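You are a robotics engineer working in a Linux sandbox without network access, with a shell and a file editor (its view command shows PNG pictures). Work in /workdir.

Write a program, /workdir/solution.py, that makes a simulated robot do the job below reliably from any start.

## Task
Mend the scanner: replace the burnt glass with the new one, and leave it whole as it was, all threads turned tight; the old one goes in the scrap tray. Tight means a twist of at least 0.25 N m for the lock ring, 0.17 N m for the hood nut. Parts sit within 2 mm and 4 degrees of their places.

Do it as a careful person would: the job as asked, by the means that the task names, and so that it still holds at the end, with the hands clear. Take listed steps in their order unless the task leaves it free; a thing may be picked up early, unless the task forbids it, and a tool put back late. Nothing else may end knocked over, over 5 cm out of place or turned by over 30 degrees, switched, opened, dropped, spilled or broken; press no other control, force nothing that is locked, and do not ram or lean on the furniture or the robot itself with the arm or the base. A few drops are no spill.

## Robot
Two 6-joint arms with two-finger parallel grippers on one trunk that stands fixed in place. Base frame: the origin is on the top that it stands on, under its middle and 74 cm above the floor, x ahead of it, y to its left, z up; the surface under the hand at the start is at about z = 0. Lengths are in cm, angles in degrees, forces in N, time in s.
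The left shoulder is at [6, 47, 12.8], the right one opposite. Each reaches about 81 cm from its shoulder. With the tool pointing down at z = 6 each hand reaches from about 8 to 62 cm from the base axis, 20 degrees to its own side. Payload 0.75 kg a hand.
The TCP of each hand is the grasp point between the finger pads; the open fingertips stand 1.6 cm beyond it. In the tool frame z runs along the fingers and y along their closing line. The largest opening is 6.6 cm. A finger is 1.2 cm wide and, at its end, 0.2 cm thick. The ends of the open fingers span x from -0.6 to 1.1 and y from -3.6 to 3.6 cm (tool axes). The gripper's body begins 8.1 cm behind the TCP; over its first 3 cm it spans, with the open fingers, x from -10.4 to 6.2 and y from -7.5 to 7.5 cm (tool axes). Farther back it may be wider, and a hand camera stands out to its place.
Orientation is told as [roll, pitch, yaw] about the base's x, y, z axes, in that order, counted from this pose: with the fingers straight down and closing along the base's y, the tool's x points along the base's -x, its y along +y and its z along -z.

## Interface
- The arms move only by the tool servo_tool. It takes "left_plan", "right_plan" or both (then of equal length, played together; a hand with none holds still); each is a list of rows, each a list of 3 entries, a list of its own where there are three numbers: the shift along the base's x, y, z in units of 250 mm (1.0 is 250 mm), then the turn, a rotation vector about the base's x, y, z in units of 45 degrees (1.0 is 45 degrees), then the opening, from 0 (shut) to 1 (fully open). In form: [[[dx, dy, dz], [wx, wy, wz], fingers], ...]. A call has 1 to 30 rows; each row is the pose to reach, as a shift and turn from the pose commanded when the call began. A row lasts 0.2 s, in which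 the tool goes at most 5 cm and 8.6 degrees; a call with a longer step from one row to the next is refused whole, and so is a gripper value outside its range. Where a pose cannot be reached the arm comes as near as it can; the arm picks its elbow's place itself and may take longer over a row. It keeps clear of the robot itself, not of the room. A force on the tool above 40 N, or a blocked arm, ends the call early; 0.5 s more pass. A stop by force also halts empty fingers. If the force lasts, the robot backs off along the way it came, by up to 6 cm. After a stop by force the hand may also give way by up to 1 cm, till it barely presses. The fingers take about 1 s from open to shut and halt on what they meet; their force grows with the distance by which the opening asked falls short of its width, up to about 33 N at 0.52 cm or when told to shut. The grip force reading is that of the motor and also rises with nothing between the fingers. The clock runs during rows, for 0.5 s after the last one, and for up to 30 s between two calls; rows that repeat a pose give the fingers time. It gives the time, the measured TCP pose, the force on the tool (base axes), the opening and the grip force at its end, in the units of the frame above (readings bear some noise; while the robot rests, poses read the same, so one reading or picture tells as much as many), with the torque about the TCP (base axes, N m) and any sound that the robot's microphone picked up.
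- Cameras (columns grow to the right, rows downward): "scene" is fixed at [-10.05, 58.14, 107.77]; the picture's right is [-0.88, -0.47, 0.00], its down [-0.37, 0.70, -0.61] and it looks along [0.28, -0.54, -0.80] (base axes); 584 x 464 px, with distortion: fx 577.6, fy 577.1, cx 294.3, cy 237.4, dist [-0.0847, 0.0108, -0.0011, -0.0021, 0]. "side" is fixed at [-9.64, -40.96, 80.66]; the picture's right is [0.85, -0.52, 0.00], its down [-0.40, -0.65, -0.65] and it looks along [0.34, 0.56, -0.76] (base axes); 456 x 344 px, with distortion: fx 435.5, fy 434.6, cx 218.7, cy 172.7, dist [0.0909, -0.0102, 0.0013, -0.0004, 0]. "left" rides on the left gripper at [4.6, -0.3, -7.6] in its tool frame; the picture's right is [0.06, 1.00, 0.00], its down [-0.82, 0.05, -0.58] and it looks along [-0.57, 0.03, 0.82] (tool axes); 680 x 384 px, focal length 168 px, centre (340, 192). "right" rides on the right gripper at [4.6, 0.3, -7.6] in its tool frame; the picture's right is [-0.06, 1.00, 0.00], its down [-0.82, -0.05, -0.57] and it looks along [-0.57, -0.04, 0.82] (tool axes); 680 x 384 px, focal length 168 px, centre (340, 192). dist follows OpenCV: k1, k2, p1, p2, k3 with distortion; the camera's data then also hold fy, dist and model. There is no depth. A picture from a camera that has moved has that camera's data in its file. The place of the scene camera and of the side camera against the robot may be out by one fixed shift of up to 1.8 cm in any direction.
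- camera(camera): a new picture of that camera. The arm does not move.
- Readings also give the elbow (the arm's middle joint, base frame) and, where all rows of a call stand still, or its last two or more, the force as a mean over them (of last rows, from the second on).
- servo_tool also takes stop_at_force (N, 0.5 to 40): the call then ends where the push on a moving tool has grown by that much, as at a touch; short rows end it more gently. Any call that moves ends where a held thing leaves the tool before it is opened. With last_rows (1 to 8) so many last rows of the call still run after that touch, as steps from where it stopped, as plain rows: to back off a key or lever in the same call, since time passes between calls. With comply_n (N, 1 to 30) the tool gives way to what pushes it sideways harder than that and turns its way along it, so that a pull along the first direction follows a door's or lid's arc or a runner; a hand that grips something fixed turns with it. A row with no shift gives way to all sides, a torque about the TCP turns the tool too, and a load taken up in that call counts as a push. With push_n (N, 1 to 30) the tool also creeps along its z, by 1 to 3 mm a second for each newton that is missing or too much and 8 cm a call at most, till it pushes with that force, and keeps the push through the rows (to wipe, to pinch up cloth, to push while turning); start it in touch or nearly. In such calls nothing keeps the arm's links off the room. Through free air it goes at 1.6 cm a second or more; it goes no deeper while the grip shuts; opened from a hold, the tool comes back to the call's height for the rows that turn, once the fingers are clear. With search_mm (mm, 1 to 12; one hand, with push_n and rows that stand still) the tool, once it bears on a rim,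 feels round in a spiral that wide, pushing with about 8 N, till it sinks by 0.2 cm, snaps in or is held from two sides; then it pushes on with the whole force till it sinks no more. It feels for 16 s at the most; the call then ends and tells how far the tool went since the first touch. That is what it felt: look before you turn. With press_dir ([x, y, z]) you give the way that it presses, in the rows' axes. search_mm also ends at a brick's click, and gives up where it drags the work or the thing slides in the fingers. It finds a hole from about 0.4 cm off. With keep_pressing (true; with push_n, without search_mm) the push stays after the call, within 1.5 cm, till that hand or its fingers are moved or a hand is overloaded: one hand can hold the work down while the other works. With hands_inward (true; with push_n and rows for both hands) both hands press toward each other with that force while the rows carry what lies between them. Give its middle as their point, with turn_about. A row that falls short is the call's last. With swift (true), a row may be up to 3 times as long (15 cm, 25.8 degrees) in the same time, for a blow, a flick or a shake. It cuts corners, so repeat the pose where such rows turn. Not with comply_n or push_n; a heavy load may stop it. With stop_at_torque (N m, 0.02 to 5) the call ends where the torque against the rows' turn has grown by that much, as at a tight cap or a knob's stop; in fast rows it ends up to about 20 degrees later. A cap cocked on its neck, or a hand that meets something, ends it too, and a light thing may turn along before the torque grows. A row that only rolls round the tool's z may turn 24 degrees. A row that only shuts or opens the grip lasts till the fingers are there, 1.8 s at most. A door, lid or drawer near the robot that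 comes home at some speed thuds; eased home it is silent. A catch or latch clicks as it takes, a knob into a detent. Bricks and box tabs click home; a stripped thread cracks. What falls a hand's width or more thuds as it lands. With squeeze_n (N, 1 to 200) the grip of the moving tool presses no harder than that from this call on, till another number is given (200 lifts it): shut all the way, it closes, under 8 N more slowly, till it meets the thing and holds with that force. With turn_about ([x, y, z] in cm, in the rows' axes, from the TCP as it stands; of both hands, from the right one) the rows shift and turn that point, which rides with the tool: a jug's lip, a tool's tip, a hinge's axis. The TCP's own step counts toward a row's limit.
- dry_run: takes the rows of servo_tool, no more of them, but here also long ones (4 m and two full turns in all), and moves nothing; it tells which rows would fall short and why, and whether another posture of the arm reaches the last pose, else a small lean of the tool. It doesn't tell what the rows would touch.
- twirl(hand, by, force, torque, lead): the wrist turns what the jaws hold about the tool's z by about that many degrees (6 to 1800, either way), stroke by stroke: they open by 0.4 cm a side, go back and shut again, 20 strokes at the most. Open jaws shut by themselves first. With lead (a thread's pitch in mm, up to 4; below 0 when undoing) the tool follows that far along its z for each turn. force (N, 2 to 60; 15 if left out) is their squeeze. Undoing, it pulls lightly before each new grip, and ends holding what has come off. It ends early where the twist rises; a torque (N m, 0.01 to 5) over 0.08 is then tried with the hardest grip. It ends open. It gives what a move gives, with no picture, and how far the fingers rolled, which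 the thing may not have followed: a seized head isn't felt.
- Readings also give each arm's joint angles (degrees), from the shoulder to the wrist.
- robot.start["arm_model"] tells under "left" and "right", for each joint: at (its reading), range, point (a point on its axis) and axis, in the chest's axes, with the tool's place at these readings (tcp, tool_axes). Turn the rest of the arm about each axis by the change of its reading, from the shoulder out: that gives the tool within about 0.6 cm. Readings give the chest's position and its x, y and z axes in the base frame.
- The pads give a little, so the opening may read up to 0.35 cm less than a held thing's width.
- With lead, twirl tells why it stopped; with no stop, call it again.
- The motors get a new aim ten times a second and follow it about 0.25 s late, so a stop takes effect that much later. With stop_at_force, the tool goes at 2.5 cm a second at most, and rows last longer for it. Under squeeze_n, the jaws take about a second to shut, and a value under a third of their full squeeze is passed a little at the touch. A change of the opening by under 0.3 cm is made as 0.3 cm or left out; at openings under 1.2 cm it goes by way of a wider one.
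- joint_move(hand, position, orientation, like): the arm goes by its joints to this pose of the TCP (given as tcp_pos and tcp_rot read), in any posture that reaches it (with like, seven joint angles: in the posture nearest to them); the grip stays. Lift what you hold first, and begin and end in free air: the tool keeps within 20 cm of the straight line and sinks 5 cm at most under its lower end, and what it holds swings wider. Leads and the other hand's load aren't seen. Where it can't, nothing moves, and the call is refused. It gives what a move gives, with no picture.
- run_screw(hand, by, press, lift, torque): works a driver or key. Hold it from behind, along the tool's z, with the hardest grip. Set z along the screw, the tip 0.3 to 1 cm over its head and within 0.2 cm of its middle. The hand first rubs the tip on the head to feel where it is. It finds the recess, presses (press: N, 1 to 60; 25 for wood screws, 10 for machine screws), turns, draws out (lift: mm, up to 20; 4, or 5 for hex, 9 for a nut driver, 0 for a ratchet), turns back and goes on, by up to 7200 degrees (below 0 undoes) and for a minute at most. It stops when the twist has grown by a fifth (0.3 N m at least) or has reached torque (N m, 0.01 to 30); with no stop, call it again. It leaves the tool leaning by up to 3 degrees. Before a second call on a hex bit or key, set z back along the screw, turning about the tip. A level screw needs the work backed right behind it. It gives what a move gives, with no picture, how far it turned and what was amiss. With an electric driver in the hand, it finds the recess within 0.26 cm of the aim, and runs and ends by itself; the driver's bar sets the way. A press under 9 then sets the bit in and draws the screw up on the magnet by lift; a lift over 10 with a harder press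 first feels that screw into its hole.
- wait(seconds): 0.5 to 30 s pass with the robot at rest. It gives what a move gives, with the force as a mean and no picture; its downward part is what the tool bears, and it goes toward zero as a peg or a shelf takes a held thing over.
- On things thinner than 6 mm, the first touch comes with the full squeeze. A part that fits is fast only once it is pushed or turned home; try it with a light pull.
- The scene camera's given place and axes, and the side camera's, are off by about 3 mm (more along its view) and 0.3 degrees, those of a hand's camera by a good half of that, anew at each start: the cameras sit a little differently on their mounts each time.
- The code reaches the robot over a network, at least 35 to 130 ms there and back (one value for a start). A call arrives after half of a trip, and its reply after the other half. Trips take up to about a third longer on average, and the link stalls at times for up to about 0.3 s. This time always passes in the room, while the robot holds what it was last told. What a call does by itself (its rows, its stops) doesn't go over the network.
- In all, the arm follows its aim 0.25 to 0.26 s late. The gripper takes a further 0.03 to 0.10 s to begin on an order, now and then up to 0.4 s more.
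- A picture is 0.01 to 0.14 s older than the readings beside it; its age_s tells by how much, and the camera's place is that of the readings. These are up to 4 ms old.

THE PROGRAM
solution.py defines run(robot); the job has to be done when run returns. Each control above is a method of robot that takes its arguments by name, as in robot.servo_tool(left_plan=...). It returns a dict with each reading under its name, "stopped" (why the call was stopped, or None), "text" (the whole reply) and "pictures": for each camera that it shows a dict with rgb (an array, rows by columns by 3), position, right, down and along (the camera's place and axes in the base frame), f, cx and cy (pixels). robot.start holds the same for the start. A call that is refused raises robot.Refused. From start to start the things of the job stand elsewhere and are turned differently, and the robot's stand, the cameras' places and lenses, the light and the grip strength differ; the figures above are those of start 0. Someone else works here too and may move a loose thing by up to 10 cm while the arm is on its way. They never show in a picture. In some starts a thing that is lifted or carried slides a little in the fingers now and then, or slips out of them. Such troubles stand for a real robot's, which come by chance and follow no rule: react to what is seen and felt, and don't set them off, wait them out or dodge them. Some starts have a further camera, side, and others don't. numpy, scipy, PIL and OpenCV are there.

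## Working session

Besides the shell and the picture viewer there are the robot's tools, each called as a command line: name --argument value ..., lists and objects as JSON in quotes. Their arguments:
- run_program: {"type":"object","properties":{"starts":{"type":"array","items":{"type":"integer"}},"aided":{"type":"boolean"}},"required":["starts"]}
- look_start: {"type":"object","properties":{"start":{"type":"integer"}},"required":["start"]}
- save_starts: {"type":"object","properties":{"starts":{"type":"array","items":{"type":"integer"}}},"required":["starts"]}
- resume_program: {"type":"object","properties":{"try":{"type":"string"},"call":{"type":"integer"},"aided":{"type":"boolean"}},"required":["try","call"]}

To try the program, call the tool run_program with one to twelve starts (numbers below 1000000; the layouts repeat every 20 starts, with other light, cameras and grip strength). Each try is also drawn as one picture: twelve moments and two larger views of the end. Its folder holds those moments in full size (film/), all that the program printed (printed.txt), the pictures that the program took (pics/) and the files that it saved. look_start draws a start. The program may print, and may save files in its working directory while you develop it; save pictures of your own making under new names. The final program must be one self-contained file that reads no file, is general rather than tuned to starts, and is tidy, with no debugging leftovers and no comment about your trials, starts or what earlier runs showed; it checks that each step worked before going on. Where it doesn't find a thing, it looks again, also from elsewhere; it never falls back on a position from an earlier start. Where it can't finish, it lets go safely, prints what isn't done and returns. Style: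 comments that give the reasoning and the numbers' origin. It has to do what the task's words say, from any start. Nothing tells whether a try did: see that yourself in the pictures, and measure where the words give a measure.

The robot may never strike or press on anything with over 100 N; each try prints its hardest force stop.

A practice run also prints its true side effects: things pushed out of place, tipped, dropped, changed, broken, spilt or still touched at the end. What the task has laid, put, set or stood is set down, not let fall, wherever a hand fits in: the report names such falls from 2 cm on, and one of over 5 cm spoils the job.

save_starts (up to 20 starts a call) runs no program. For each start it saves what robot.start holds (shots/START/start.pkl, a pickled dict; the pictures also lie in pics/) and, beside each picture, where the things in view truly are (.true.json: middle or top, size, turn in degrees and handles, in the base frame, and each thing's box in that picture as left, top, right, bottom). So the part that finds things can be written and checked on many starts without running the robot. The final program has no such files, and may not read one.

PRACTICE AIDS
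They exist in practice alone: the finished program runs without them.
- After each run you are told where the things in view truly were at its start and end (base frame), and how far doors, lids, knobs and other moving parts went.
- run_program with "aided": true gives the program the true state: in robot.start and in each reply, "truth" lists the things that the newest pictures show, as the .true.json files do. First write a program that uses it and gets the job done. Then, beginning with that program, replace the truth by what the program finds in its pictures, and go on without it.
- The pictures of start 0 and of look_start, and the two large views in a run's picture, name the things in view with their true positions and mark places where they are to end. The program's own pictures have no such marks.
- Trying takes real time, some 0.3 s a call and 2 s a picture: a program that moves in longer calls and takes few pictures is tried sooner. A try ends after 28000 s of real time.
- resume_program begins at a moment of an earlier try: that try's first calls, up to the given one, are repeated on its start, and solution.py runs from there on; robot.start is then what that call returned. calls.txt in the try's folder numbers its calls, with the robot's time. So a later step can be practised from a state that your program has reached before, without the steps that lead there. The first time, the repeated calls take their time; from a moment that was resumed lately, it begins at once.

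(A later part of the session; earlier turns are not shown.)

```bash
cd /workdir; cat src/g_hand.py
```

```text
# ---------------------------------------------------------------------------------------- The hands

PITCH = 0.1                                   # both threads rise by a millimetre a turn
LEANS = (-52.0, 38.0)                         # farther, and the camera or the gripper's back nears the table
PAD = 0.35                                    # the middle of a fingertip, along the tool's x
SQUARE, RIGHTING, LIFTING, PINCHING = range(4)        # ways to take a part; see Hand.grasp


def gripper(opening):
    """Points on the outside of the gripper, in the tool frame: fingers, their rail, the camera and the wrist.

    The fingers' sizes are those of their outline in the pictures, the others those of the data sheet."""
    sections = (0.2, TIP, (-0.2, 1.0)), (1.0, 0.0, (-0.8, 1.2)), (1.9, -2.0, (-1.5, 1.6)), (3.2, -4.0, (-2.2, 2.0))
    fingers = [[x, side * (opening / 2 + thick), z] for side in (-1, 1) for thick, z, span in sections for x in span]
    rail = [[x, y, z] for x in (-3, 4) for y in (-7.5, -3.5, 0, 3.5, 7.5) for z in (-6, -11)]
    body = [[x, y, z] for x, z in ((6.2, -8), (6.2, -14), (-7, -8), (-10.4, -8), (-12, -14)) for y in (-2.5, 2.5)]
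    return np.vstack([fingers, rail, body, circle([0, 0, -21], 5, 8)])


def fingertip_height(tcp, axes):
    return tcp[2] + (FINGER[:2] @ axes[2]).min()


class Rover(Arm):
    """An arm that sees, and finds its way between things."""

    def __init__(self, robot, side, room):
        super().__init__(robot, side, room.survey)
        self.room = room
        self.held = None                      # the part in the fingers,
        self.tip = self.hold = None           # its foot and axes in the tool frame,
        self.taken = None                     # and what they were when it last came to rest there
        self.surveyed = False                 # whether the errors of this arm's joints are known
        self.edges = 0                        # how many edges of the scanner the last picture showed

    # Seeing

    def measure(self, part, view, foot, turned, spread, search, frame=np.eye(3)):
        """Fit a part's pose to a view.

        Against the scanner's edges, a part's outline lies 0.08 cm too far towards the camera's side."""
        bias = 0.08 * self.pose()[1][:, 0]
        foot, turned, found = part.shape.fit(view, foot + bias, turned, [*spread, 3.0], search, frame)
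        return foot - bias, turned, found

    def see(self, margin=0.0):
        """A picture.  It corrects the pose of the load in the fingers, and of the hand over the scanner."""
        view = self.look()
        tcp, axes = self.pose()
        if self.held:
            self.see_load(view, tcp, axes)
            for body in self.held.shape.bodies:
                view.cover(view.hidden, (body @ self.hold.T + self.tip) @ axes.T + tcp)
        self.edges = 0
        if self.surveyed and self.room.over_scanner(tcp, margin):
            self.edges = self.survey.update(view, self, self.room.on_scanner())
        return view

    def see_load(self, view, tcp, axes):
        """Find how the load sits.  The pads fix it but for sliding between them and tipping about their closing line.

        One picture tells depth and tilt poorly, so it is trusted with them only when the load has moved."""
        self.check_width(self.held)
        for moved, spread in ((False, [0.12, 0.05, 0.2, 0.5, 1.5]), (True, [0.5, 0.1, 0.5, 1.0, 8.0])):
            tip, hold = self.taken
            foot, turned, found = self.measure(self.held, view, tcp + axes @ tip, axes @ hold, spread, 15, axes)
            if found > 0.3:
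                self.tip, self.hold = axes.T @ (foot - tcp), axes.T @ turned
                if moved:
                    self.taken = self.tip, self.hold
            if found > 0.6 and length(self.tip - tip) < 0.4:
                return
        if found <= 0.3:
            raise Trouble(f"the {self.held.name} does not show in the fingers")

    def check_width(self, part):
        if not self.spans(part):
            raise Trouble(f"the fingers do not hold the {part.name}")

    def spans(self, part):
        """Whether the opening suits a part.  The pads give by up to 0.35 cm."""
        return -0.5 < self.width - 2 * part.shape.radius < 0.3

    def foot(self):
        """Where the load's foot is."""
        tcp, axes = self.pose()
        return tcp + axes @ self.tip

    # Finding a way

    def outline(self, poses, opening):
        """Points on the gripper and its load at some poses."""
        points = gripper(max(opening, self.width * bool(self.held)))
        if self.held:
            points = np.vstack([points, self.held.shape.points[::5] @ self.hold.T + self.tip])
        return np.array([points @ axes.T + tcp for tcp, axes in poses])

    def elbow_clear(self, tcp, axes):
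        """With the wrist drawn in, the arm leans back towards the wall.  Its elbow stands out by 3 cm."""
        if self.polar(tcp - 20 * axes[:, 2])[1] > 32 or self.room.walls.foot is None:
            return True
        q = self.joints_for(tcp, axes)
        return q is not None and self.room.walls.distance(self.chain.elbow(q)) > 5.5

    def within_reach(self, tcp, axes):
        """A pose, drawn in or out as far as the arm's length and its elbow ask."""
        outward = spin(self.bearing(tcp))[:, 0]
        for _ in range(12):
            if self.polar(tcp)[1] > 35 and not self.reaches(tcp, axes):
                tcp = tcp - outward
            elif not self.elbow_clear(tcp, axes):
                tcp = tcp + outward
            else:
                break
        return tcp, axes

    def strain(self, points):
        """How far points lie outside of the ring, 24 to 48 cm from the shoulder, in which the arm moves well."""
        return np.maximum(np.abs(np.linalg.norm((points - self.chain.shoulder)[:, :2], axis=1) - 36) - 12, 0)

    def near_itself(self, tcp):
        return self.polar(tcp)[1] < 25 or length(tcp[:2]) < 20

    def permitted(self, poses):
        """Near its own stand and mast, the robot has the last word on where the hand may go."""
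        path = [self.joints_for(*pose) for pose in poses[::-1][::1 + len(poses) // 28][::-1]]     # 30 rows at most
        if any(q is None for q in path):
            return False
        return "robot's body" not in self.robot.dry_run(**self.rows(path, [self.opening] * len(path)))["text"]

    def allowed(self, tcp, axes):
        """Whether the robot lets the hand be at a pose, asked by a way that keeps off the mast."""
        if not self.near_itself(tcp):
            return True
        here = self.pose()
        aside = [self.unpolar(self.bearing(at), 28.0, 22.0) for at in (here[0], tcp)]
        stops = [here, (aside[0], here[1]), (aside[1], axes), self.within_reach(tcp + 10 * UP, axes), (tcp, axes)]
        return self.permitted([pose for leg in zip(stops, stops[1:]) for pose in self.line(*leg, 4.0)])

    def route(self, start, end, level, pull):
        """Poses from one to another, rising to a level and bowing towards the shoulder; or None.

        Up there the tool leans little: rolling round with much lean would straighten the wrist."""
        def raised(at, turned):
            lean = np.clip(lean_for(turned[2]), -15, 15)
            return self.within_reach(np.r_[at[:2], level], facing(yaw_of(turned), lean))

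        stops = [raised(*stop) if level > stop[0][2] else stop for stop in (start, end)]
        if pull:
            half = self.line(*stops, 1.0)
            at, turned = half[len(half) // 2]
            stops.insert(1, self.within_reach(self.unpolar(*self.polar(at) * [1, 1 - pull, 1]), turned))
        if any(self.joints_for(*stop) is None for stop in stops):
            return None
        legs = [(a, b) for a, b in zip([start] + stops, stops + [end])
                if length(a[0] - b[0]) + length(a[1] - b[1]) > 1e-6]
        return [start] + [pose for leg in legs for pose in self.line(*leg, 3.0)]

    def travel(self, tcp, axes, opening=None):
        """Go to a pose in free air, by the lowest way that has room.  The highest passes over the leaflet."""
        start, wide, ways = self.pose(), max(self.opening, opening or 0.0), []
        for level, pull in product((0, 8, 12, 16, 20, 30), (0.0, 0.25, -0.2, 0.5)):
            poses = self.route(start, (tcp, axes), level, pull)
            if poses is None:
                continue
            free = self.room.clearance(self.outline(poses, wide))
            if free.min() < min(0.5, free[0], free[-1]) or not all(self.elbow_clear(*pose) for pose in poses[3::2]):
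                continue
            # The ends may lie close to things; from there on the gap has to grow to 2.5 cm,
            # which covers the errors of the fixed cameras and the arm's lag.
            run = np.r_[0, np.cumsum([length(b[0] - a[0]) for a, b in zip(poses, poses[1:])])]
            wanted = np.minimum(2.5, np.minimum(free[0] + 0.3 * run, free[-1] + 0.3 * (run[-1] - run)))
            lack = np.max(wanted - free)
            if lack >= 0.05:
                ways.append((lack + 0.01 * run[-1], poses[1:]))
            elif self.go(poses[1:], opening):
                return
        if not any(self.go(poses, opening) for _, poses in sorted(ways, key=lambda way: way[0])):
            raise Trouble(f"the {self.side} hand finds no free way")

    def go(self, poses, opening):
        """Follow some poses, unless the joints cannot or the robot objects."""
        if poses:
            path = self.path(poses)
            if path is None or any(self.near_itself(tcp) for tcp, _ in poses) and not self.permitted(poses):
                return False
            self.follow(path, opening)
        return True

    def lookout(self, turn, radius=28.0, height=31.0):
        """A pose in front of the shoulder, turned towards the table's middle; by default above the leaflet."""
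        heading = turn if self.side == "right" else -turn
        return self.unpolar(heading, radius, height), facing(heading)

    def rest(self):
        """Get out of the way of the other hand and of the fixed cameras."""
        if length(self.pose()[0] - self.lookout(10)[0]) > 3:
            self.travel(*self.lookout(10))

    def stance(self, options, lift, opening, *but, least=0.5):
        """Of some poses, the one with the most room that the arm reaches, also higher up by `lift`; or None.

        Where there is room enough, little roll and little lean count."""
        if not options:
            return None
        lifted = [(tcp + lift * UP, axes) for tcp, axes in options]
        free = np.minimum(*(self.room.clearance(self.outline(poses, opening), *but) for poses in (options, lifted)))
        merit = [min(gap, 2.5) - abs(self.roll_for(*pose)) / 200 - tilt_of(-pose[1]) / 20
                 for gap, pose in zip(free, options)]
        for k in np.argsort(merit)[::-1]:
            if (free[k] > least and self.reaches(*options[k]) and self.reaches(*lifted[k])
                    and self.elbow_clear(*lifted[k]) and self.allowed(*options[k])):
                return options[k]
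        return None

    def take_bearings(self):
        """Find the errors of this arm's joints from two good pictures of the scanner, taken over its near end."""
        middle, good = self.survey.place([0, 0, 0]), 0
        ends = self.survey.place([[0, -STUD_Y, 0], [0, STUD_Y, 0]])
        end = min(ends, key=lambda end: length(end - self.chain.shoulder))
        stations = (0.7, 18, 45), (0.7, 17, -45), (1.0, 17, 0), (0.5, 19, 70), (0.5, 19, -70), (1.1, 20, 20)
        for share, height, turn in stations:
            pose = self.within_reach(middle + share * (end - middle) + height * UP,
                                     facing(heading_of(middle - end) + turn))
            if not self.allowed(*pose):
                continue
            self.travel(*pose)
            if self.surveyed:
                self.see(margin=10.0)
            else:                             # the edges are too far off to follow, so the whole top is matched first
                view, yaws = self.look(), self.survey.state[2] + np.arange(-12, 13, 2)
                score, foot, axes = match(view, SCANNER_PROBES[1:], yaws, near=middle)
                self.edges = self.survey.update(view, self, self.room.on_scanner(), (foot, axes)) if score > 0.15 else 0
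            self.surveyed |= self.edges >= 3
            good += self.edges >= 3
            if good == 2:
                return
        self.surveyed = False
        raise Trouble(f"the {self.side} camera does not make out the scanner")

    def viewpoints(self, middle):
        """Up to three poses, as close as there is room for, that show a place from 6 cm or more apart."""
        chosen = []
        for height, back in ((6, 6), (9, 7), (8, 0), (13, 8), (13, 0), (18, 10)):
            options = [(middle + facing(yaw) @ [back, 0, -height], facing(yaw)) for yaw in range(0, 360, 30)]
            while len(chosen) < 3:
                options = [(tcp, axes) for tcp, axes in options
                           if all(length(tcp - at + (axes - turned) @ self.mount[0]) > 6 for at, turned in chosen)]
                pose = self.stance(options, 0.0, FULL_OPEN, least=2.0)
                if pose is None:
                    break
                chosen.append(pose)
        return sorted(chosen, key=lambda pose: self.roll_for(*pose))


class Hand(Rover):
    """An arm that takes, puts and screws parts."""

    # Taking

    def headings(self, part, foot, turned):
        """The headings at which the fingers may close on a part."""
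        if 12 < tilt_of(turned) < 168:        # across its axis
            return heading_of(turned[:, 2]) + np.array([0, 180])
        if part.grasp:
            return [yaw_of(turned) + part.grasp[0]]
        if self.room.on_seat(part, foot):     # along a diagonal, from the outside, the camera sees the most edges
            return [self.survey.state[2] + yaw for yaw in (-135, -45, 45, 135) if yaw * part.seat[1] <= 0]
        return range(0, 360, 15)

    @staticmethod
    def bite(part, foot, turned, yaw, lean):
        """The pose that has a part's waist between the fingertips, and those clear of what it lies on."""
        axes, shape = facing(yaw, lean), part.shape
        waist = foot + shape.waist * turned[:, 2]
        if abs(lean) <= 10 and tilt_of(turned) < 12:      # a thread has to lie on the wrist's axis
            return waist - axes @ [0 if part.tight else PAD, 0, part.grip - shape.waist], axes
        across = (shape.points @ turned.T + foot - waist) @ axes[:, 1]
        tcp = waist - axes @ [PAD, -(across.min() + across.max()) / 2, TIP - 0.6]
        return tcp + max(foot[2] + shape.bottom(turned) + 0.15 - fingertip_height(tcp, axes), 0) * UP, axes

    def grasp(self, part, foot, turned, way=SQUARE):
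        """The best pose to take a part that is at a pose, or None.

        A SQUARE grip can put it on its seat.  A RIGHTING one leans towards its top, so that leaning
        back turns it up by as much as a right angle.  A LIFTING one can carry it elsewhere.
< truncated lines 289-405 >
...er_scanner(high, 1.0) and not self.room.over_scanner(low, 1.0):
            height = 2.3 - (turned @ self.tip)[2] - self.held.shape.bottom(turned @ self.hold)
            spots = np.vstack([circle([*high[:2], height], radius) for radius in range(7, 18, 2)])
            # The high stretch counts threefold, since a part is safer near the table.
            cost = 3 * np.linalg.norm((spots - high)[:, :2], axis=1) + np.linalg.norm((spots - low)[:, :2], axis=1)
            direct = 3 * length((high - low)[:2]) + 0.1 * abs(self.roll_for(*ends[0]) - self.roll_for(*ends[1]))
            free = self.room.clearance(self.outline([(spot, turned) for spot in spots], self.opening))
            for k in np.argsort(cost):
                if cost[k] > direct - 3:
                    break
                if free[k] > 2.5 and self.stance([(spots[k], turned)], high[2] - height, self.opening):
                    self.travel(spots[k], turned)
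                    break
        self.travel(tcp, axes)

    # Putting

    def let_go(self):
        """Open, rise clear of the part, and look at it."""
        part, turned = self.held, self.pose()[1] @ self.hold
        part.foot, part.axes, self.held = self.foot(), turned, None
        part.dropped = tilt_of(turned) > 15   # laid on its side, it may roll
        if not part.dropped:
            part.axes = aligning(turned[:, 2], UP) @ turned
        self.withdraw(part)
        if not part.dropped:
            self.behold(part, self.see(), 0.4, 12)

    def withdraw(self, part, opening=None):
        """Open, and rise until the fingertips are well over a part."""
        self.grip(opening or part.opening)
        tcp, axes = self.pose()
        self.room.things()
        self.move(tcp + (part.top() - fingertip_height(tcp, axes) + 1.2) * UP, axes, speed=1.0)

    def laying(self, yaws=range(0, 360, 15)):
        """Tool axes that set the load down upright or, if that takes too much lean, on its side or head.

        A part rocks onto its face by itself from 8 degrees off."""
        upright = lean_for(self.hold[:, 2])
        leans = upright - np.sign(upright) * np.array([0, 90, 180])
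        lean = next(np.clip(lean, *LEANS) for lean in leans if LEANS[0] - 8 < lean < LEANS[1] + 8)
        return [facing(yaw, lean) for yaw in yaws]

    def set_down(self, spot, yaw):
        """Lower the load until it rests on a spot, whose height is known to a centimetre, and let go."""
        axes = self.laying([yaw])[0]
        foot = spot - self.held.shape.bottom(axes @ self.hold) * UP
        self.move(foot + 0.9 * UP - axes @ self.tip, axes, speed=1.5)
        if not self.lower(foot - 1.2 * UP, axes, self.tip) or self.foot()[2] > foot[2] + 0.8:
            raise Trouble(f"the {self.held.name} does not come to rest")
        self.let_go()

    def berth(self, spot, taker, least):
        """A pose that has the load on a spot, turned so that a hand can take it further; or None."""
        part, turns = self.held, self.laying()
        foot = spot - part.shape.bottom(turns[0] @ self.hold) * UP
        way = RIGHTING if tilt_of(turns[0] @ self.hold) > 45 else SQUARE
        while pose := self.carry(foot, turns, 4.0, least=least):
            if taker.grasp(part, foot, pose[1] @ self.hold, way):
                break
            turns = [axes for axes in turns if abs(wrap(yaw_of(axes) - yaw_of(pose[1]))) > 50]
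        return pose

    def park(self, partner=None):
        """Set the load down on the nearest free spot of the table from which a hand can take it further."""
        part, taker = self.held, partner or self
        spots = self.room.free_places(part)
        # A short way is best, but within 20 cm of the robot's mast it is cramped, and behind it there is no way.
        strain = np.array([self.strain(spots), taker.strain(spots)])
        cost = (np.linalg.norm(spots - self.foot(), axis=1) + 2 * strain.sum(0)
                + 2 * np.maximum(20 - np.linalg.norm(spots, axis=1), 0))
        spots = spots[[k for k in np.argsort(cost) if strain[:, k].max() < 10 and spots[k, 0] > -1]]
        gaps = self.room.clearance(spots[:, None] + UP) - part.shape.girth
        for least in (3.5, 2.5, 1.5):
            for spot in spots[gaps > least]:
                if pose := self.berth(spot, taker, least):
                    self.ferry(pose[0] + 2.3 * UP, pose[1])
                    self.see()
                    self.set_down(spot, yaw_of(pose[1]))
                    return
        raise Trouble(f"there is no room for the {part.name}")

    def discard(self):
        """Lay the load on the middle of the tray's floor, 0.4 above the table, once the tray is seen under it."""
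        tray = self.room.tray
        for _ in range(4):
            pose = self.carry(tray.foot + 0.4 * UP, self.laying(), 5.0, tray)
            if pose is None:
                raise Trouble(f"the {self.side} hand cannot get at the tray")
            self.ferry(pose[0] + 5.0 * UP, pose[1])
            score, foot, axes = self.room.spot(tray, self.see())
            tray.lost = score < 0.35          # the fingers and their load hide up to half of it
            if tray.lost:
                break
            moved, tray.foot, tray.axes = length(foot - tray.foot), foot, axes
            if moved < 1.2:
                self.set_down(foot + 0.4 * UP, yaw_of(pose[1]))
                return
        raise Trouble("the tray is not where it was")

    def insert(self):
        """Put the load on its seat, start its thread if it has one, and keep the fingers on it."""
        part, seat = self.held, self.survey.place(self.held.seat)

        def axes_at(yaw):
            if part.shape is HOOD:            # its ears have to meet the studs
                return self.survey.axes @ self.hold.T
            return facing(yaw, 0.0 if part.tight else lean_for(self.hold[:, 2]))

        lift = part.gates[0] + 1.2 - part.seat[2]
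        pose = self.carry(seat, [axes_at(yaw) for yaw in self.headings(part, seat, self.survey.axes)], lift,
                          *self.room.bed(part, seat))
        if pose is None:
            raise Trouble(f"the {self.side} hand cannot bring the {part.name} to its seat")
        yaw = yaw_of(pose[1])
        self.ferry(pose[0] + lift * UP, pose[1])
        self.see()
        self.settle(self.survey.place(part.seat) + lift * UP, axes_at(yaw), self.tip, within=0.15, height=0.4)
        # A picture is taken just over each gate.  Only a thread needs a push, to start.
        heights = [gate + 0.45 for gate in part.gates] + [part.seat[2] - (0.8 if part.tight else 0.1)]
        # The fits have about 0.1 cm of play.  After two landings on a rim, the aim goes a little to the sides.
        for aside in [np.zeros(3)] * 2 + [*circle([0, 0, 0], 0.09, 3), *-circle([0, 0, 0], 0.15, 3)]:
            if not self.square():
                raise Trouble(f"the {part.name} sits askew in the fingers")
            for height in heights:
                if self.foot()[2] > height + 0.15:
                    rests = self.lower(self.survey.place([*part.seat[:2], height]) + aside, axes_at(yaw), self.tip)
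                    self.see()
                    if rests:
                        break
            home = self.foot()[2] < part.seat[2] + 0.3 and tilt_of(self.pose()[1] @ self.hold) < 6
            if home and (not part.tight or self.start_thread()):
                return
            self.move(self.pose()[0] + 0.9 * UP, axes_at(yaw), speed=0.8, free=False)
        raise Trouble(f"the {part.name} does not go onto its seat")

    def leave_seated(self):
        """Let go of a part on its seat, and see that it sits.  One picture tells its distance only roughly."""
        part = self.held
        self.let_go()
        off = part.foot - self.survey.place(part.seat)
        ray = part.foot - self.camera(self.survey.errors(self.side))[0]
        along = off @ ray / length(ray)
        if length(off - along * ray / length(ray)) > 0.17 or abs(along) > 0.4 or tilt_of(part.axes) > 6:
            part.dropped = True
            raise Trouble(f"the {part.name} does not sit right")
        part.mounted = True

    # Threads

    def regrip(self, part, roll):
        """Let go of a part on its thread, roll back, and take it again with the wrist on its axis."""
        if self.opening != part.opening:
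            self.grip(part.opening)
        self.stroke(roll - self.roll)
        self.settle(self.survey.place(part.place) + part.grip * UP, facing(yaw_of(self.pose()[1])),
                    within=0.08, height=0.2)
        self.grip(0.0, squeeze_n=part.squeeze)
        self.check_width(part)

    def turn(self, part, angle, **options):
        """Turn a part along its thread.  Tells whether a stop ended that."""
        roll = self.roll
        stopped = self.stroke(angle, PITCH * angle / 360, **options)
        part.place[2] = np.clip(part.place[2] + PITCH * (self.roll - roll) / 360, part.tight, part.seat[2])
        return stopped

    def comes_off(self):
        """Try the part with a light pull, of about 10 N.  A free one rises by more than half of the command."""
        height = self.pose()[0][2]
        self.follow([self.q + self.rise(0.4)], free=False)
        return self.pose()[0][2] > height + 0.17

    def unscrew(self, part):
        """Undo a part stroke by stroke, and end holding it."""
        for _ in range(14):                   # twice what the longer thread takes
            self.regrip(part, -self.ROLL)
            self.turn(part, 2 * self.ROLL)
            if self.comes_off():
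                part.foot, part.axes = self.pose()[0] - part.grip * UP, np.eye(3)
                return
        raise Trouble(f"the {part.name} does not come off")

    def start_thread(self):
        """Turn the load, which is pressed on its seat.  Tells whether the thread now holds it."""
        part = self.held
        part.place[2] = part.seat[2]
        self.turn(part, -self.ROLL - self.roll, pace=15.0)
        if not self.comes_off():
            part.mounted, self.held = True, None
        return part.mounted

    def twist(self, part):
        """The torque about a part's axis."""
        return self.torque[2] + np.cross(self.pose()[0] - self.survey.place(part.place), self.force)[2] / 100

    def nip_up(self, part):
        """Turn a snug part on in small steps.  Tells whether it got tight.

        The wrist's own friction adds up to 0.1 N m to the readings, and they scatter by 0.03.  Two of them
        have to pass the twist asked for by a good margin; ten will do without, where the fingers slip."""
        twists = []
        while len(twists) < 20 and self.roll > -self.ROLL - 5:
            self.turn(part, -4.0)
            twists.append(self.twist(part) - 0.1)
            for count, margin in ((2, 1.4), (10, 1.0)):
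                if len(twists) >= count and np.mean(twists[-count:]) > margin * part.twist:
                    return True
        return False

    def tighten(self, part):
        """Run a part down its thread and turn it tight.  Each stroke leaves 30 degrees of the roll for that."""
        for _ in range(14):
            self.regrip(part, self.ROLL)
            # The stop acts a quarter second late, so the last turn is slow.
            pace = 5.0 if part.place[2] - part.tight < 1.2 * PITCH else 14.0
            if tight := self.turn(part, 30 - 2 * self.ROLL, pace=pace, stop_at_torque=0.1) and self.nip_up(part):
                break
        self.withdraw(part)
        if not tight or part.place[2] - part.tight > 1.5 * PITCH:
            part.mounted = False              # it will be taken off and put on afresh
            raise Trouble(f"the {part.name} " + ("jams before its thread's end" if tight else "does not get tight"))

    # After a mishap

    def examine(self, part):
        """Tell how a fallen part lies, from pictures taken close by from several sides."""
        views = []
        for pose in self.viewpoints(part.middle()):
            self.travel(*pose, FULL_OPEN)
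            views.append(self.room.without(self.see(), self.room.doubles(part)))
        score, foot, axes = part.shape.identify(views, part.middle())
        if score < 0.3:
            part.lost = True
            part.decoys.append(part.foot)
            raise Trouble(f"what looked like the {part.name} is something else")
        middle, floor = foot + axes @ part.shape.centre, self.room.floor(foot)
        if part.shape in (GLASS, BURNT) and tilt_of(axes) > 90:      # a glass is the same either way up
            axes = axes @ rot([0, 180, 0])
        if axes[:, 1] @ part.axes[:, 1] < 0:                         # of two headings that look alike, keep the nearer
            axes = axes @ spin(180)
        # What is within 15 degrees of upright and half a centimetre of the floor stands on it.
        flat = aligning(axes[:, 2], np.sign(axes[2, 2]) * UP) @ axes
        lowest = middle[2] - (flat @ part.shape.centre)[2] + part.shape.bottom(flat)
        if abs(axes[2, 2]) > 0.96 and lowest < floor + 0.5:
            axes = flat
        foot = middle - axes @ part.shape.centre
        if foot[2] + part.shape.bottom(axes) < floor + 0.5:
            foot[2] = floor - part.shape.bottom(axes)
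        part.foot, part.axes, part.dropped, part.decoys = foot, axes, False, []

    def abandon(self):
        """Set the load down right where it is."""
        if part := self.held:
            self.lower(self.foot() * [1, 1, 0] - 3 * UP, self.pose()[1], self.tip)
            self.let_go()
            part.dropped = True

    def recover(self):
        """Get empty and clear, setting down what is still held."""
        part = self.held
        if part:
            self.note(self.robot.wait(seconds=1.0))       # emptied fingers take a second to shut
        tcp, axes = self.pose()
        if part and self.spans(part):
            foot = self.foot()
            at_thread = part.tight and self.room.on_seat(part, foot) and foot[2] < part.gates[-1] + 0.3
            if not at_thread or self.comes_off():
                if foot[2] < 2 or self.room.over_scanner(foot) and foot[2] < part.gates[0] + 0.8:
                    self.move(tcp + self.lift_for(part, foot) * UP, axes, speed=0.8, free=False)
                self.park()
                return
            part.mounted, self.held = True, None          # its thread holds it
        elif part:                                        # it has slipped out, and will be looked for below
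            part.foot, part.axes, self.held = self.foot(), axes @ self.hold, None
            part.lost = part.dropped = True
            if not self.room.over_scanner(part.foot):
                part.foot[2] = 0.0
        if self.opening < 1:
            self.grip(min(self.width + 1.5, FULL_OPEN))
        if tcp[2] < 16:                                   # up there the fingertips clear the hood
            self.move(tcp + min(4.0, 16 - tcp[2]) * UP, axes, speed=1.0)
```

```bash
cd /workdir; cat src/h_job.py
```

```text
# ---------------------------------------------------------------------------------------- The job

class Job:
    """The steps of the leaflet, each tried again when it does not work out."""

    TRIES = 8

    def __init__(self, robot):
        self.robot, self.survey = robot, Survey()
        self.room = Room(robot, self.survey)
        self.hands = [Hand(robot, side, self.room) for side in ("left", "right")]
        # Heights are the scanner's own.  Each grip keeps the fingertips just above what the part
        # sits in, and each opening leaves 0.7 cm or more on either side.  Metal gets the
        # full squeeze (200 sets no limit), glass less, and the rubber seal the least, to stay round.
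        self.nuts = [Part("hood nut", NUT, (0, y, 7.2), [7.5], grip=3.3, opening=3.8, squeeze=200,
                          tight=6.6, twist=0.17) for y in (STUD_Y, -STUD_Y)]
        self.hood = Part("hood", HOOD, (0, 0, 6.2), [9.6, 7.5], grip=6.9, opening=6.0, squeeze=200)
        self.ring = Part("lock ring", RING, (0, 0, 7.4), [9.3, 7.8], grip=2.8, opening=FULL_OPEN, squeeze=200,
                         tight=7.1, twist=0.25)
        self.seal = Part("seal ring", SEAL, (0, 0, 8.3), [8.8], grip=1.85, opening=5.6, squeeze=10)
        self.burnt = Part("burnt glass", BURNT, (0, 0, 7.3), [7.8], grip=2.3, opening=5.2, squeeze=15)
        self.new = Part("new glass", GLASS, (0, 0, 7.3), [7.8], grip=2.3, opening=5.2, squeeze=15, mounted=False)
        self.room.parts = [*self.nuts, self.hood, self.ring, self.seal, self.burnt, self.new]

    # Looking about

    def nearest(self, point):
        """Both hands, the nearer one first; the left one if that makes no odds."""
        return sorted(self.hands, key=lambda hand: length(hand.chain.shoulder - point) - (hand.side == "left"))

    def views(self, near=None):
        """Pictures from ever more places: above the last known one, the fixed cameras, then all round."""
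        if near is not None:
            hand = self.nearest(near)[0]
            above = np.r_[near[:2] + 0.15 * (hand.chain.shoulder - near)[:2], 18.0]
            options = [(above, facing(hand.bearing(near) + turn)) for turn in range(-90, 91, 30)]
            if pose := hand.stance(options, 0.0, FULL_OPEN, least=2.0):
                self.use(hand).travel(*pose, FULL_OPEN)
                yield hand.see()
        self.stand_clear()
        yield from self.room.fixed_views()
        # The hands go lower than the leaflet's top only once its place is known.
        stations = (45, 30, 31), (75, 30, 31), (10, 28, 31), (60, 38, 22), (30, 30, 20), (90, 30, 20)
        for (turn, radius, height), hand in product(stations, self.hands):
            pose = hand.lookout(turn, radius, height)
            if height > 30 or not self.room.leaflet.lost and hand.stance([pose], 0.0, FULL_OPEN, least=3.0):
                self.use(hand).travel(*pose)
                yield hand.see()

    def find(self, *things):
        """Look for those of some things that are lost, until each has matched well."""
        best = {thing: (0.0,) for thing in things if thing.lost}
        if not best:
            return
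        for view in self.views(next(iter(best)).foot):
            self.room.note_table(view)
            for thing in [thing for thing in best if thing.lost]:
                found = self.room.spot(thing, view)
                best[thing] = max(best[thing], found, key=MERIT)
                if found[0] > thing.sure:
                    self.room.accept(thing, *found[1:])
            if not any(thing.lost for thing in best):
                return
        # What is partly hidden in all views matches less well.
        for thing in [thing for thing in best if thing.lost]:
            if best[thing][0] < 0.7 * thing.sure:
                raise Trouble(f"the {thing.name} is nowhere to be seen")
            self.room.accept(thing, *best[thing][1:])

    def locate(self, part):
        """Make sure that a part's place is known and, after a fall, how it lies."""
        self.find(part)
        if part.dropped:
            hand = next((hand for hand in self.nearest(part.foot) if len(hand.viewpoints(part.middle())) > 1), None)
            if hand is None:
                part.lost = True
                part.decoys.append(part.foot)
                raise Trouble(f"neither hand can get a close look at the {part.name}")
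            self.ready(hand).examine(part)
        self.room.things()

    # Sharing the work

    def use(self, hand):
        """Clear the way for a hand."""
        for other in self.hands:
            if other is not hand:
                other.rest()
        return hand

    def ready(self, hand):
        """Clear the way for a hand, and see that it knows where it is."""
        if not self.use(hand).surveyed:
            hand.take_bearings()
        return hand

    def choose(self, part, hands, ways):
        """The first of some hands that can take a part in the first of some ways, and its pose for that."""
        for way, hand in product(ways, hands):
            if hand.grasp(part, part.foot, part.axes, way):
                self.ready(hand)
                self.room.things()            # taking bearings has refined the scanner's place
                if pose := hand.grasp(part, part.foot, part.axes, way):
                    return hand, pose
        return None, None

    def take(self, part):
        """Pick a part up anyhow, and tell the hand.  One that no grip fits is slid into the open, for another try."""
        hand, pose = self.choose(part, self.nearest(part.foot), (SQUARE, RIGHTING, LIFTING))
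        if hand:
            hand.pick(part, pose)
            return hand
        part.dropped = not part.mounted       # it will be looked at afresh
        if not self.room.bed(part, part.foot):
            hand, pose = self.choose(part, self.nearest(part.foot), [PINCHING])
            if hand:
                hand.drag(part, pose)
        raise Trouble(f"the {part.name} is hard to get at")

    def fetch(self, part, goal, ways=(SQUARE,)):
        """Pick a part up with a hand that can bring it to a goal.

        Where that cannot be done at once, it is first turned up, or passed on by way of the table."""
        takers = [hand for hand in self.nearest(goal[0]) if hand.grasp(part, *goal)]
        if not takers:
            raise Trouble(f"neither hand can bring the {part.name} to its place")
        for _ in range(5):                    # turning it up from its head takes two
            self.locate(part)
            hand, pose = self.choose(part, takers, ways)
            if hand:
                hand.pick(part, pose)
                return hand
            self.take(part).park(takers[0])
        raise Trouble(f"the {part.name} cannot be taken as it lies")

    # The steps.  Each can be begun again from wherever it broke off.

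    def prepare(self):
        """Find the things, and where the table is free."""
        room = self.room
        for hand in self.hands:
            hand.look()
            if hand.pose()[0][2] < 30:        # back from the leaflet, and above it
                bearing, radius, _ = hand.polar(hand.pose()[0])
                hand.move(*hand.lookout(abs(bearing), min(radius, 32.0)))
        self.find(room.scanner, room.leaflet, room.tray, self.new)
        self.stand_clear()
        for view in room.fixed_views():
            room.note_table(view)

    def take_off(self, part):
        """Take a part off the scanner and set it down on the table."""
        self.locate(part)
        if self.room.over_scanner(part.foot, part.shape.radius + 1.0):
            self.take(part).park()
            self.locate(part)

    def discard(self, part):
        """Lay a part in the tray, and see that it lies there."""
        tray = self.room.tray
        self.find(tray)
        self.locate(part)
        if not self.room.in_tray(part.middle()):
            self.fetch(part, (tray.foot + 0.4 * UP, np.eye(3)), (SQUARE, RIGHTING)).discard()
            self.locate(part)
        if not self.room.in_tray(part.middle()):
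            raise Trouble(f"the {part.name} is not in the tray")

    def put_on(self, part):
        """Put a part on its seat, and turn it tight if it has a thread."""
        if part.mounted:                      # its thread has taken, but is not tight yet
            hand, pose = self.choose(part, self.nearest(part.foot), [SQUARE])
            if hand is None:
                raise Trouble(f"neither hand can get at the {part.name}")
            hand.approach(part, pose, part.opening)
        else:
            hand = self.fetch(part, (self.survey.place(part.seat), self.survey.axes))
            hand.insert()
        if part.tight:
            hand.tighten(part)
        else:
            hand.leave_seated()

    def review(self, part):
        """Look into the tray once more, since someone else works here too."""
        view = next(self.views(part.foot))
        if part.shape.shift_in(view, part.foot, part.axes, 20)[1] < 0.4:
            part.lost = part.dropped = self.room.tray.lost = True
        self.discard(part)

    def stand_clear(self):
        for hand in self.hands:
            hand.rest()

    def steps(self):
        """Each step in words, its method and its part."""
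        outer = [*self.nuts, self.hood, self.ring, self.seal]
        return ([("find the scanner, the tray and the new glass", self.prepare)]
                + [(f"take off the {part.name}", self.take_off, part) for part in outer]
                + [("put the burnt glass in the tray", self.discard, self.burnt)]
                + [(f"put on the {part.name}", self.put_on, part) for part in [self.new, *outer[::-1]]]
                + [("see that the burnt glass is still in the tray", self.review, self.burnt),
                   ("take the hands away", self.stand_clear)])

    # Trying again

    def works(self, step, *parts):
        """Whether a step goes through.  A fit that does not converge shows as a ValueError or a cv2.error."""
        try:
            step(*parts)
        except (Trouble, self.robot.Refused, ValueError, cv2.error) as trouble:
            print(f"Setback: {trouble}")
            return False
        return True

    def recover(self):
        """Get both hands empty and clear, setting down what they hold.  Tells whether they are empty."""
        for hand in self.hands:
            for step in [hand.recover] * 4 + [hand.abandon]:
                if self.works(step):
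                    break
        return not any(hand.held for hand in self.hands)

    def attempt(self, step, *parts):
        """Whether a step can be done, in a few tries."""
        for _ in range(self.TRIES):
            if self.works(step, *parts):
                return True
            if not self.recover():
                break
        return False


def run(robot):
    job = Job(robot)
    steps = job.steps()
    while steps and job.attempt(*steps[0][1:]):
        steps.pop(0)
    if steps:
        job.works(job.stand_clear)
        print("Not done: " + "; ".join(step[0] for step in steps))
    else:
        print("The scanner is mended.")
```

```bash
cd /workdir; sed -n 283,410p src/g_hand.py
```

```text
    def grasp(self, part, foot, turned, way=SQUARE):
        """The best pose to take a part that is at a pose, or None.

        A SQUARE grip can put it on its seat.  A RIGHTING one leans towards its top, so that leaning
        back turns it up by as much as a right angle.  A LIFTING one can carry it elsewhere.
        A PINCHING one comes from any side that the opening allows, and is good for sliding it only."""
        options, yaws, opening = [], self.headings(part, foot, turned), part.opening
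        if way == PINCHING:
            opening, points = part.wide, part.shape.points @ turned.T
            yaws = [yaw for yaw in range(0, 360, 15) if np.ptp(points @ spin(yaw)[:, 1]) < opening - 0.6]
        for yaw in yaws:
            along = lean_for(facing(yaw).T @ turned[:, 2])
            if way == SQUARE and tilt_of(turned) < 12:
                # Leaning makes the arm longer, which the tall hood may need.
                leans = [part.grasp[1]] if part.grasp else [0, -10, 10] if part.shape is HOOD else [0]
            elif way == RIGHTING and tilt_of(turned) >= 12:
                leans = LEANS if tilt_of(turned) >= 168 else [np.clip(-along, *LEANS)]
            else:
                leans = [0, -15, 15, -30, 30, -45] if way in (LIFTING, PINCHING) else []
            options += [self.bite(part, foot, turned, yaw, lean) for lean in leans]
        if way == PINCHING:                   # the edge of the pads will do
            options = [(tcp + spin(yaw_of(axes)) @ [off, 0, 0], axes)
                       for off in (0, -0.5, 0.5) for tcp, axes in options]
        return self.stance(options, self.lift_for(part, foot), opening, part, *self.room.bed(part, foot),
                           least=0.5 if way in (SQUARE, RIGHTING) else 0.15)

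    def lift_for(self, part, foot):
        """How far a part has to go straight up: to a centimetre over what it sits in, or well off the table."""
        return max(part.gates[0] + 1.0 - foot[2], 2.0) if self.room.on_seat(part, foot) else 2.3

    def behold(self, part, view, spread, search):
        """Correct a loose part's pose from a view."""
        upright = tilt_of(part.axes) < 3
        tilt = 0.5 if upright and part.foot[2] < 1 else 2.0
        foot, turned, found = self.measure(part, view, part.foot, part.axes, [spread, spread, 0.2, tilt, tilt], search)
        if found < (0.55 if upright else 0.4):            # the pose of a lying part is known less well
            part.lost = part.dropped = True
            raise Trouble(f"the {part.name} is not where it was")
        part.foot, part.axes = foot, turned

    def approach(self, part, pose, opening):
        """Bring the open fingers round a part, to a pose that is corrected by what the camera sees."""
        (tcp, axes), waist, turned = pose, part.waist(), part.axes
        clear = part.top() - fingertip_height(tcp, axes)  # this much higher, the fingertips are level with its top

        def corrected():
            self.room.things()
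            turn = spin(rotvec(part.axes @ turned.T)[2])
            return part.waist() + turn @ (pose[0] - waist), turn @ pose[1]

        self.travel(tcp + (clear + (1.5 if self.room.over_scanner(part.foot) else 3.5)) * UP, axes, opening)
        view = self.see()
        if part.mounted:
            self.room.things()
            if part.shape.shift_in(view, part.foot, part.axes, 8)[1] < 0.25:
                part.mounted, part.lost, part.dropped = False, True, True
                raise Trouble(f"the {part.name} does not show on the scanner")
        else:
            self.behold(part, view, 2.0, 45)
            if length(corrected()[0] - tcp) > 2.0:        # the room round the fingers has to be judged anew
                raise Trouble(f"the {part.name} stands elsewhere than expected")
            tcp, axes = corrected()
            self.move(tcp + (clear + 0.8) * UP, axes, speed=1.5)
            self.settle(tcp + (clear + 0.8) * UP, axes, within=0.15)
            self.behold(part, self.see(), 0.5, 12)
        tcp, axes = corrected()
        self.move(tcp, axes, speed=1.0)
        self.settle(tcp, axes, height=0.15)

    def pick(self, part, pose):
        """Take a part, undoing its thread if it is on one, and lift it clear."""
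        self.approach(part, pose, part.opening)
        if part.tight and self.room.on_thread(part):
            self.unscrew(part)
        else:
            self.grip(0.0, squeeze_n=part.squeeze)
        self.check_width(part)
        tcp, axes = self.pose()
        if part.shape is HOOD and part.mounted:           # it has to go back the way it came
            part.grasp = yaw_of(pose[1]) - yaw_of(part.axes), round(lean_for(pose[1][2]))
        # The pads centre the part and turn its axis across their closing line.
        hold = axes.T @ part.axes
        waist = axes.T @ (part.waist() - tcp)
        hold = aligning(hold[:, 2], hold[:, 2] * [1, 0, 1]) @ hold
        self.tip, self.hold = self.taken = waist * [1, 0, 1] - part.shape.waist * hold[:, 2], hold
        lift, self.held, part.mounted, part.foot = self.lift_for(part, part.foot), part, False, None
        self.move(tcp + lift * UP, axes, speed=0.8, free=False)
        self.see()

    def drag(self, part, pose):
        """Pinch a part that lies in a tight spot, and slide it 5 cm into the open."""
        self.approach(part, pose, part.wide)
        tcp, axes = self.pose()
        shifts = circle([0, 0, 0.3], 5.0, 12)
        ends = part.middle() + shifts
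        cost = self.strain(ends) - np.minimum(self.room.clearance(ends[:, None], part), 8)
        for shift in shifts[np.argsort(cost)][:5]:
            if self.stance([(tcp + shift, axes)], 3.0, part.wide, part, least=0.15):
                self.grip(0.0, squeeze_n=part.squeeze)
                self.move(tcp + shift, axes, speed=1.0)
                part.foot = part.foot + shift
                break
        self.withdraw(part, part.wide)

    def square(self):
        """Whether the load can go on its seat as it is held.  A thread must not wobble as the wrist rolls."""
        if self.held.tight:
            return length(self.tip[:2]) < 0.25 and abs(lean_for(self.hold[:, 2])) < 3.5
        return abs(lean_for(self.hold[:, 2])) < 15

    # Carrying

    def carry(self, foot, turns, lift, *but, least=0.5):
        """The best of some tool axes, and the TCP, to hold the load with its foot at a place; or None."""
        options = [(foot - axes @ self.tip, axes) for axes in turns]
        return self.stance(options, lift, self.held.opening, *but, least=least)

    def ferry(self, tcp, axes):
        """Carry the load to a pose.  It goes down or up beside the scanner, and is low while it travels and turns."""
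        ends = sorted([self.pose(), (tcp, axes)], key=lambda pose: pose[0][2])
        (low, _), (high, turned) = ends
        if self.room.over_scanner(high, 1.0) and not self.room.over_scanner(low, 1.0):
            height = 2.3 - (turned @ self.tip)[2] - self.held.shape.bottom(turned @ self.hold)
            spots = np.vstack([circle([*high[:2], height], radius) for radius in range(7, 18, 2)])
            # The high stretch counts threefold, since a part is safer near the table.
            cost = 3 * np.linalg.norm((spots - high)[:, :2], axis=1) + np.linalg.norm((spots - low)[:, :2], axis=1)
            direct = 3 * length((high - low)[:2]) + 0.1 * abs(self.roll_for(*ends[0]) - self.roll_for(*ends[1]))
```

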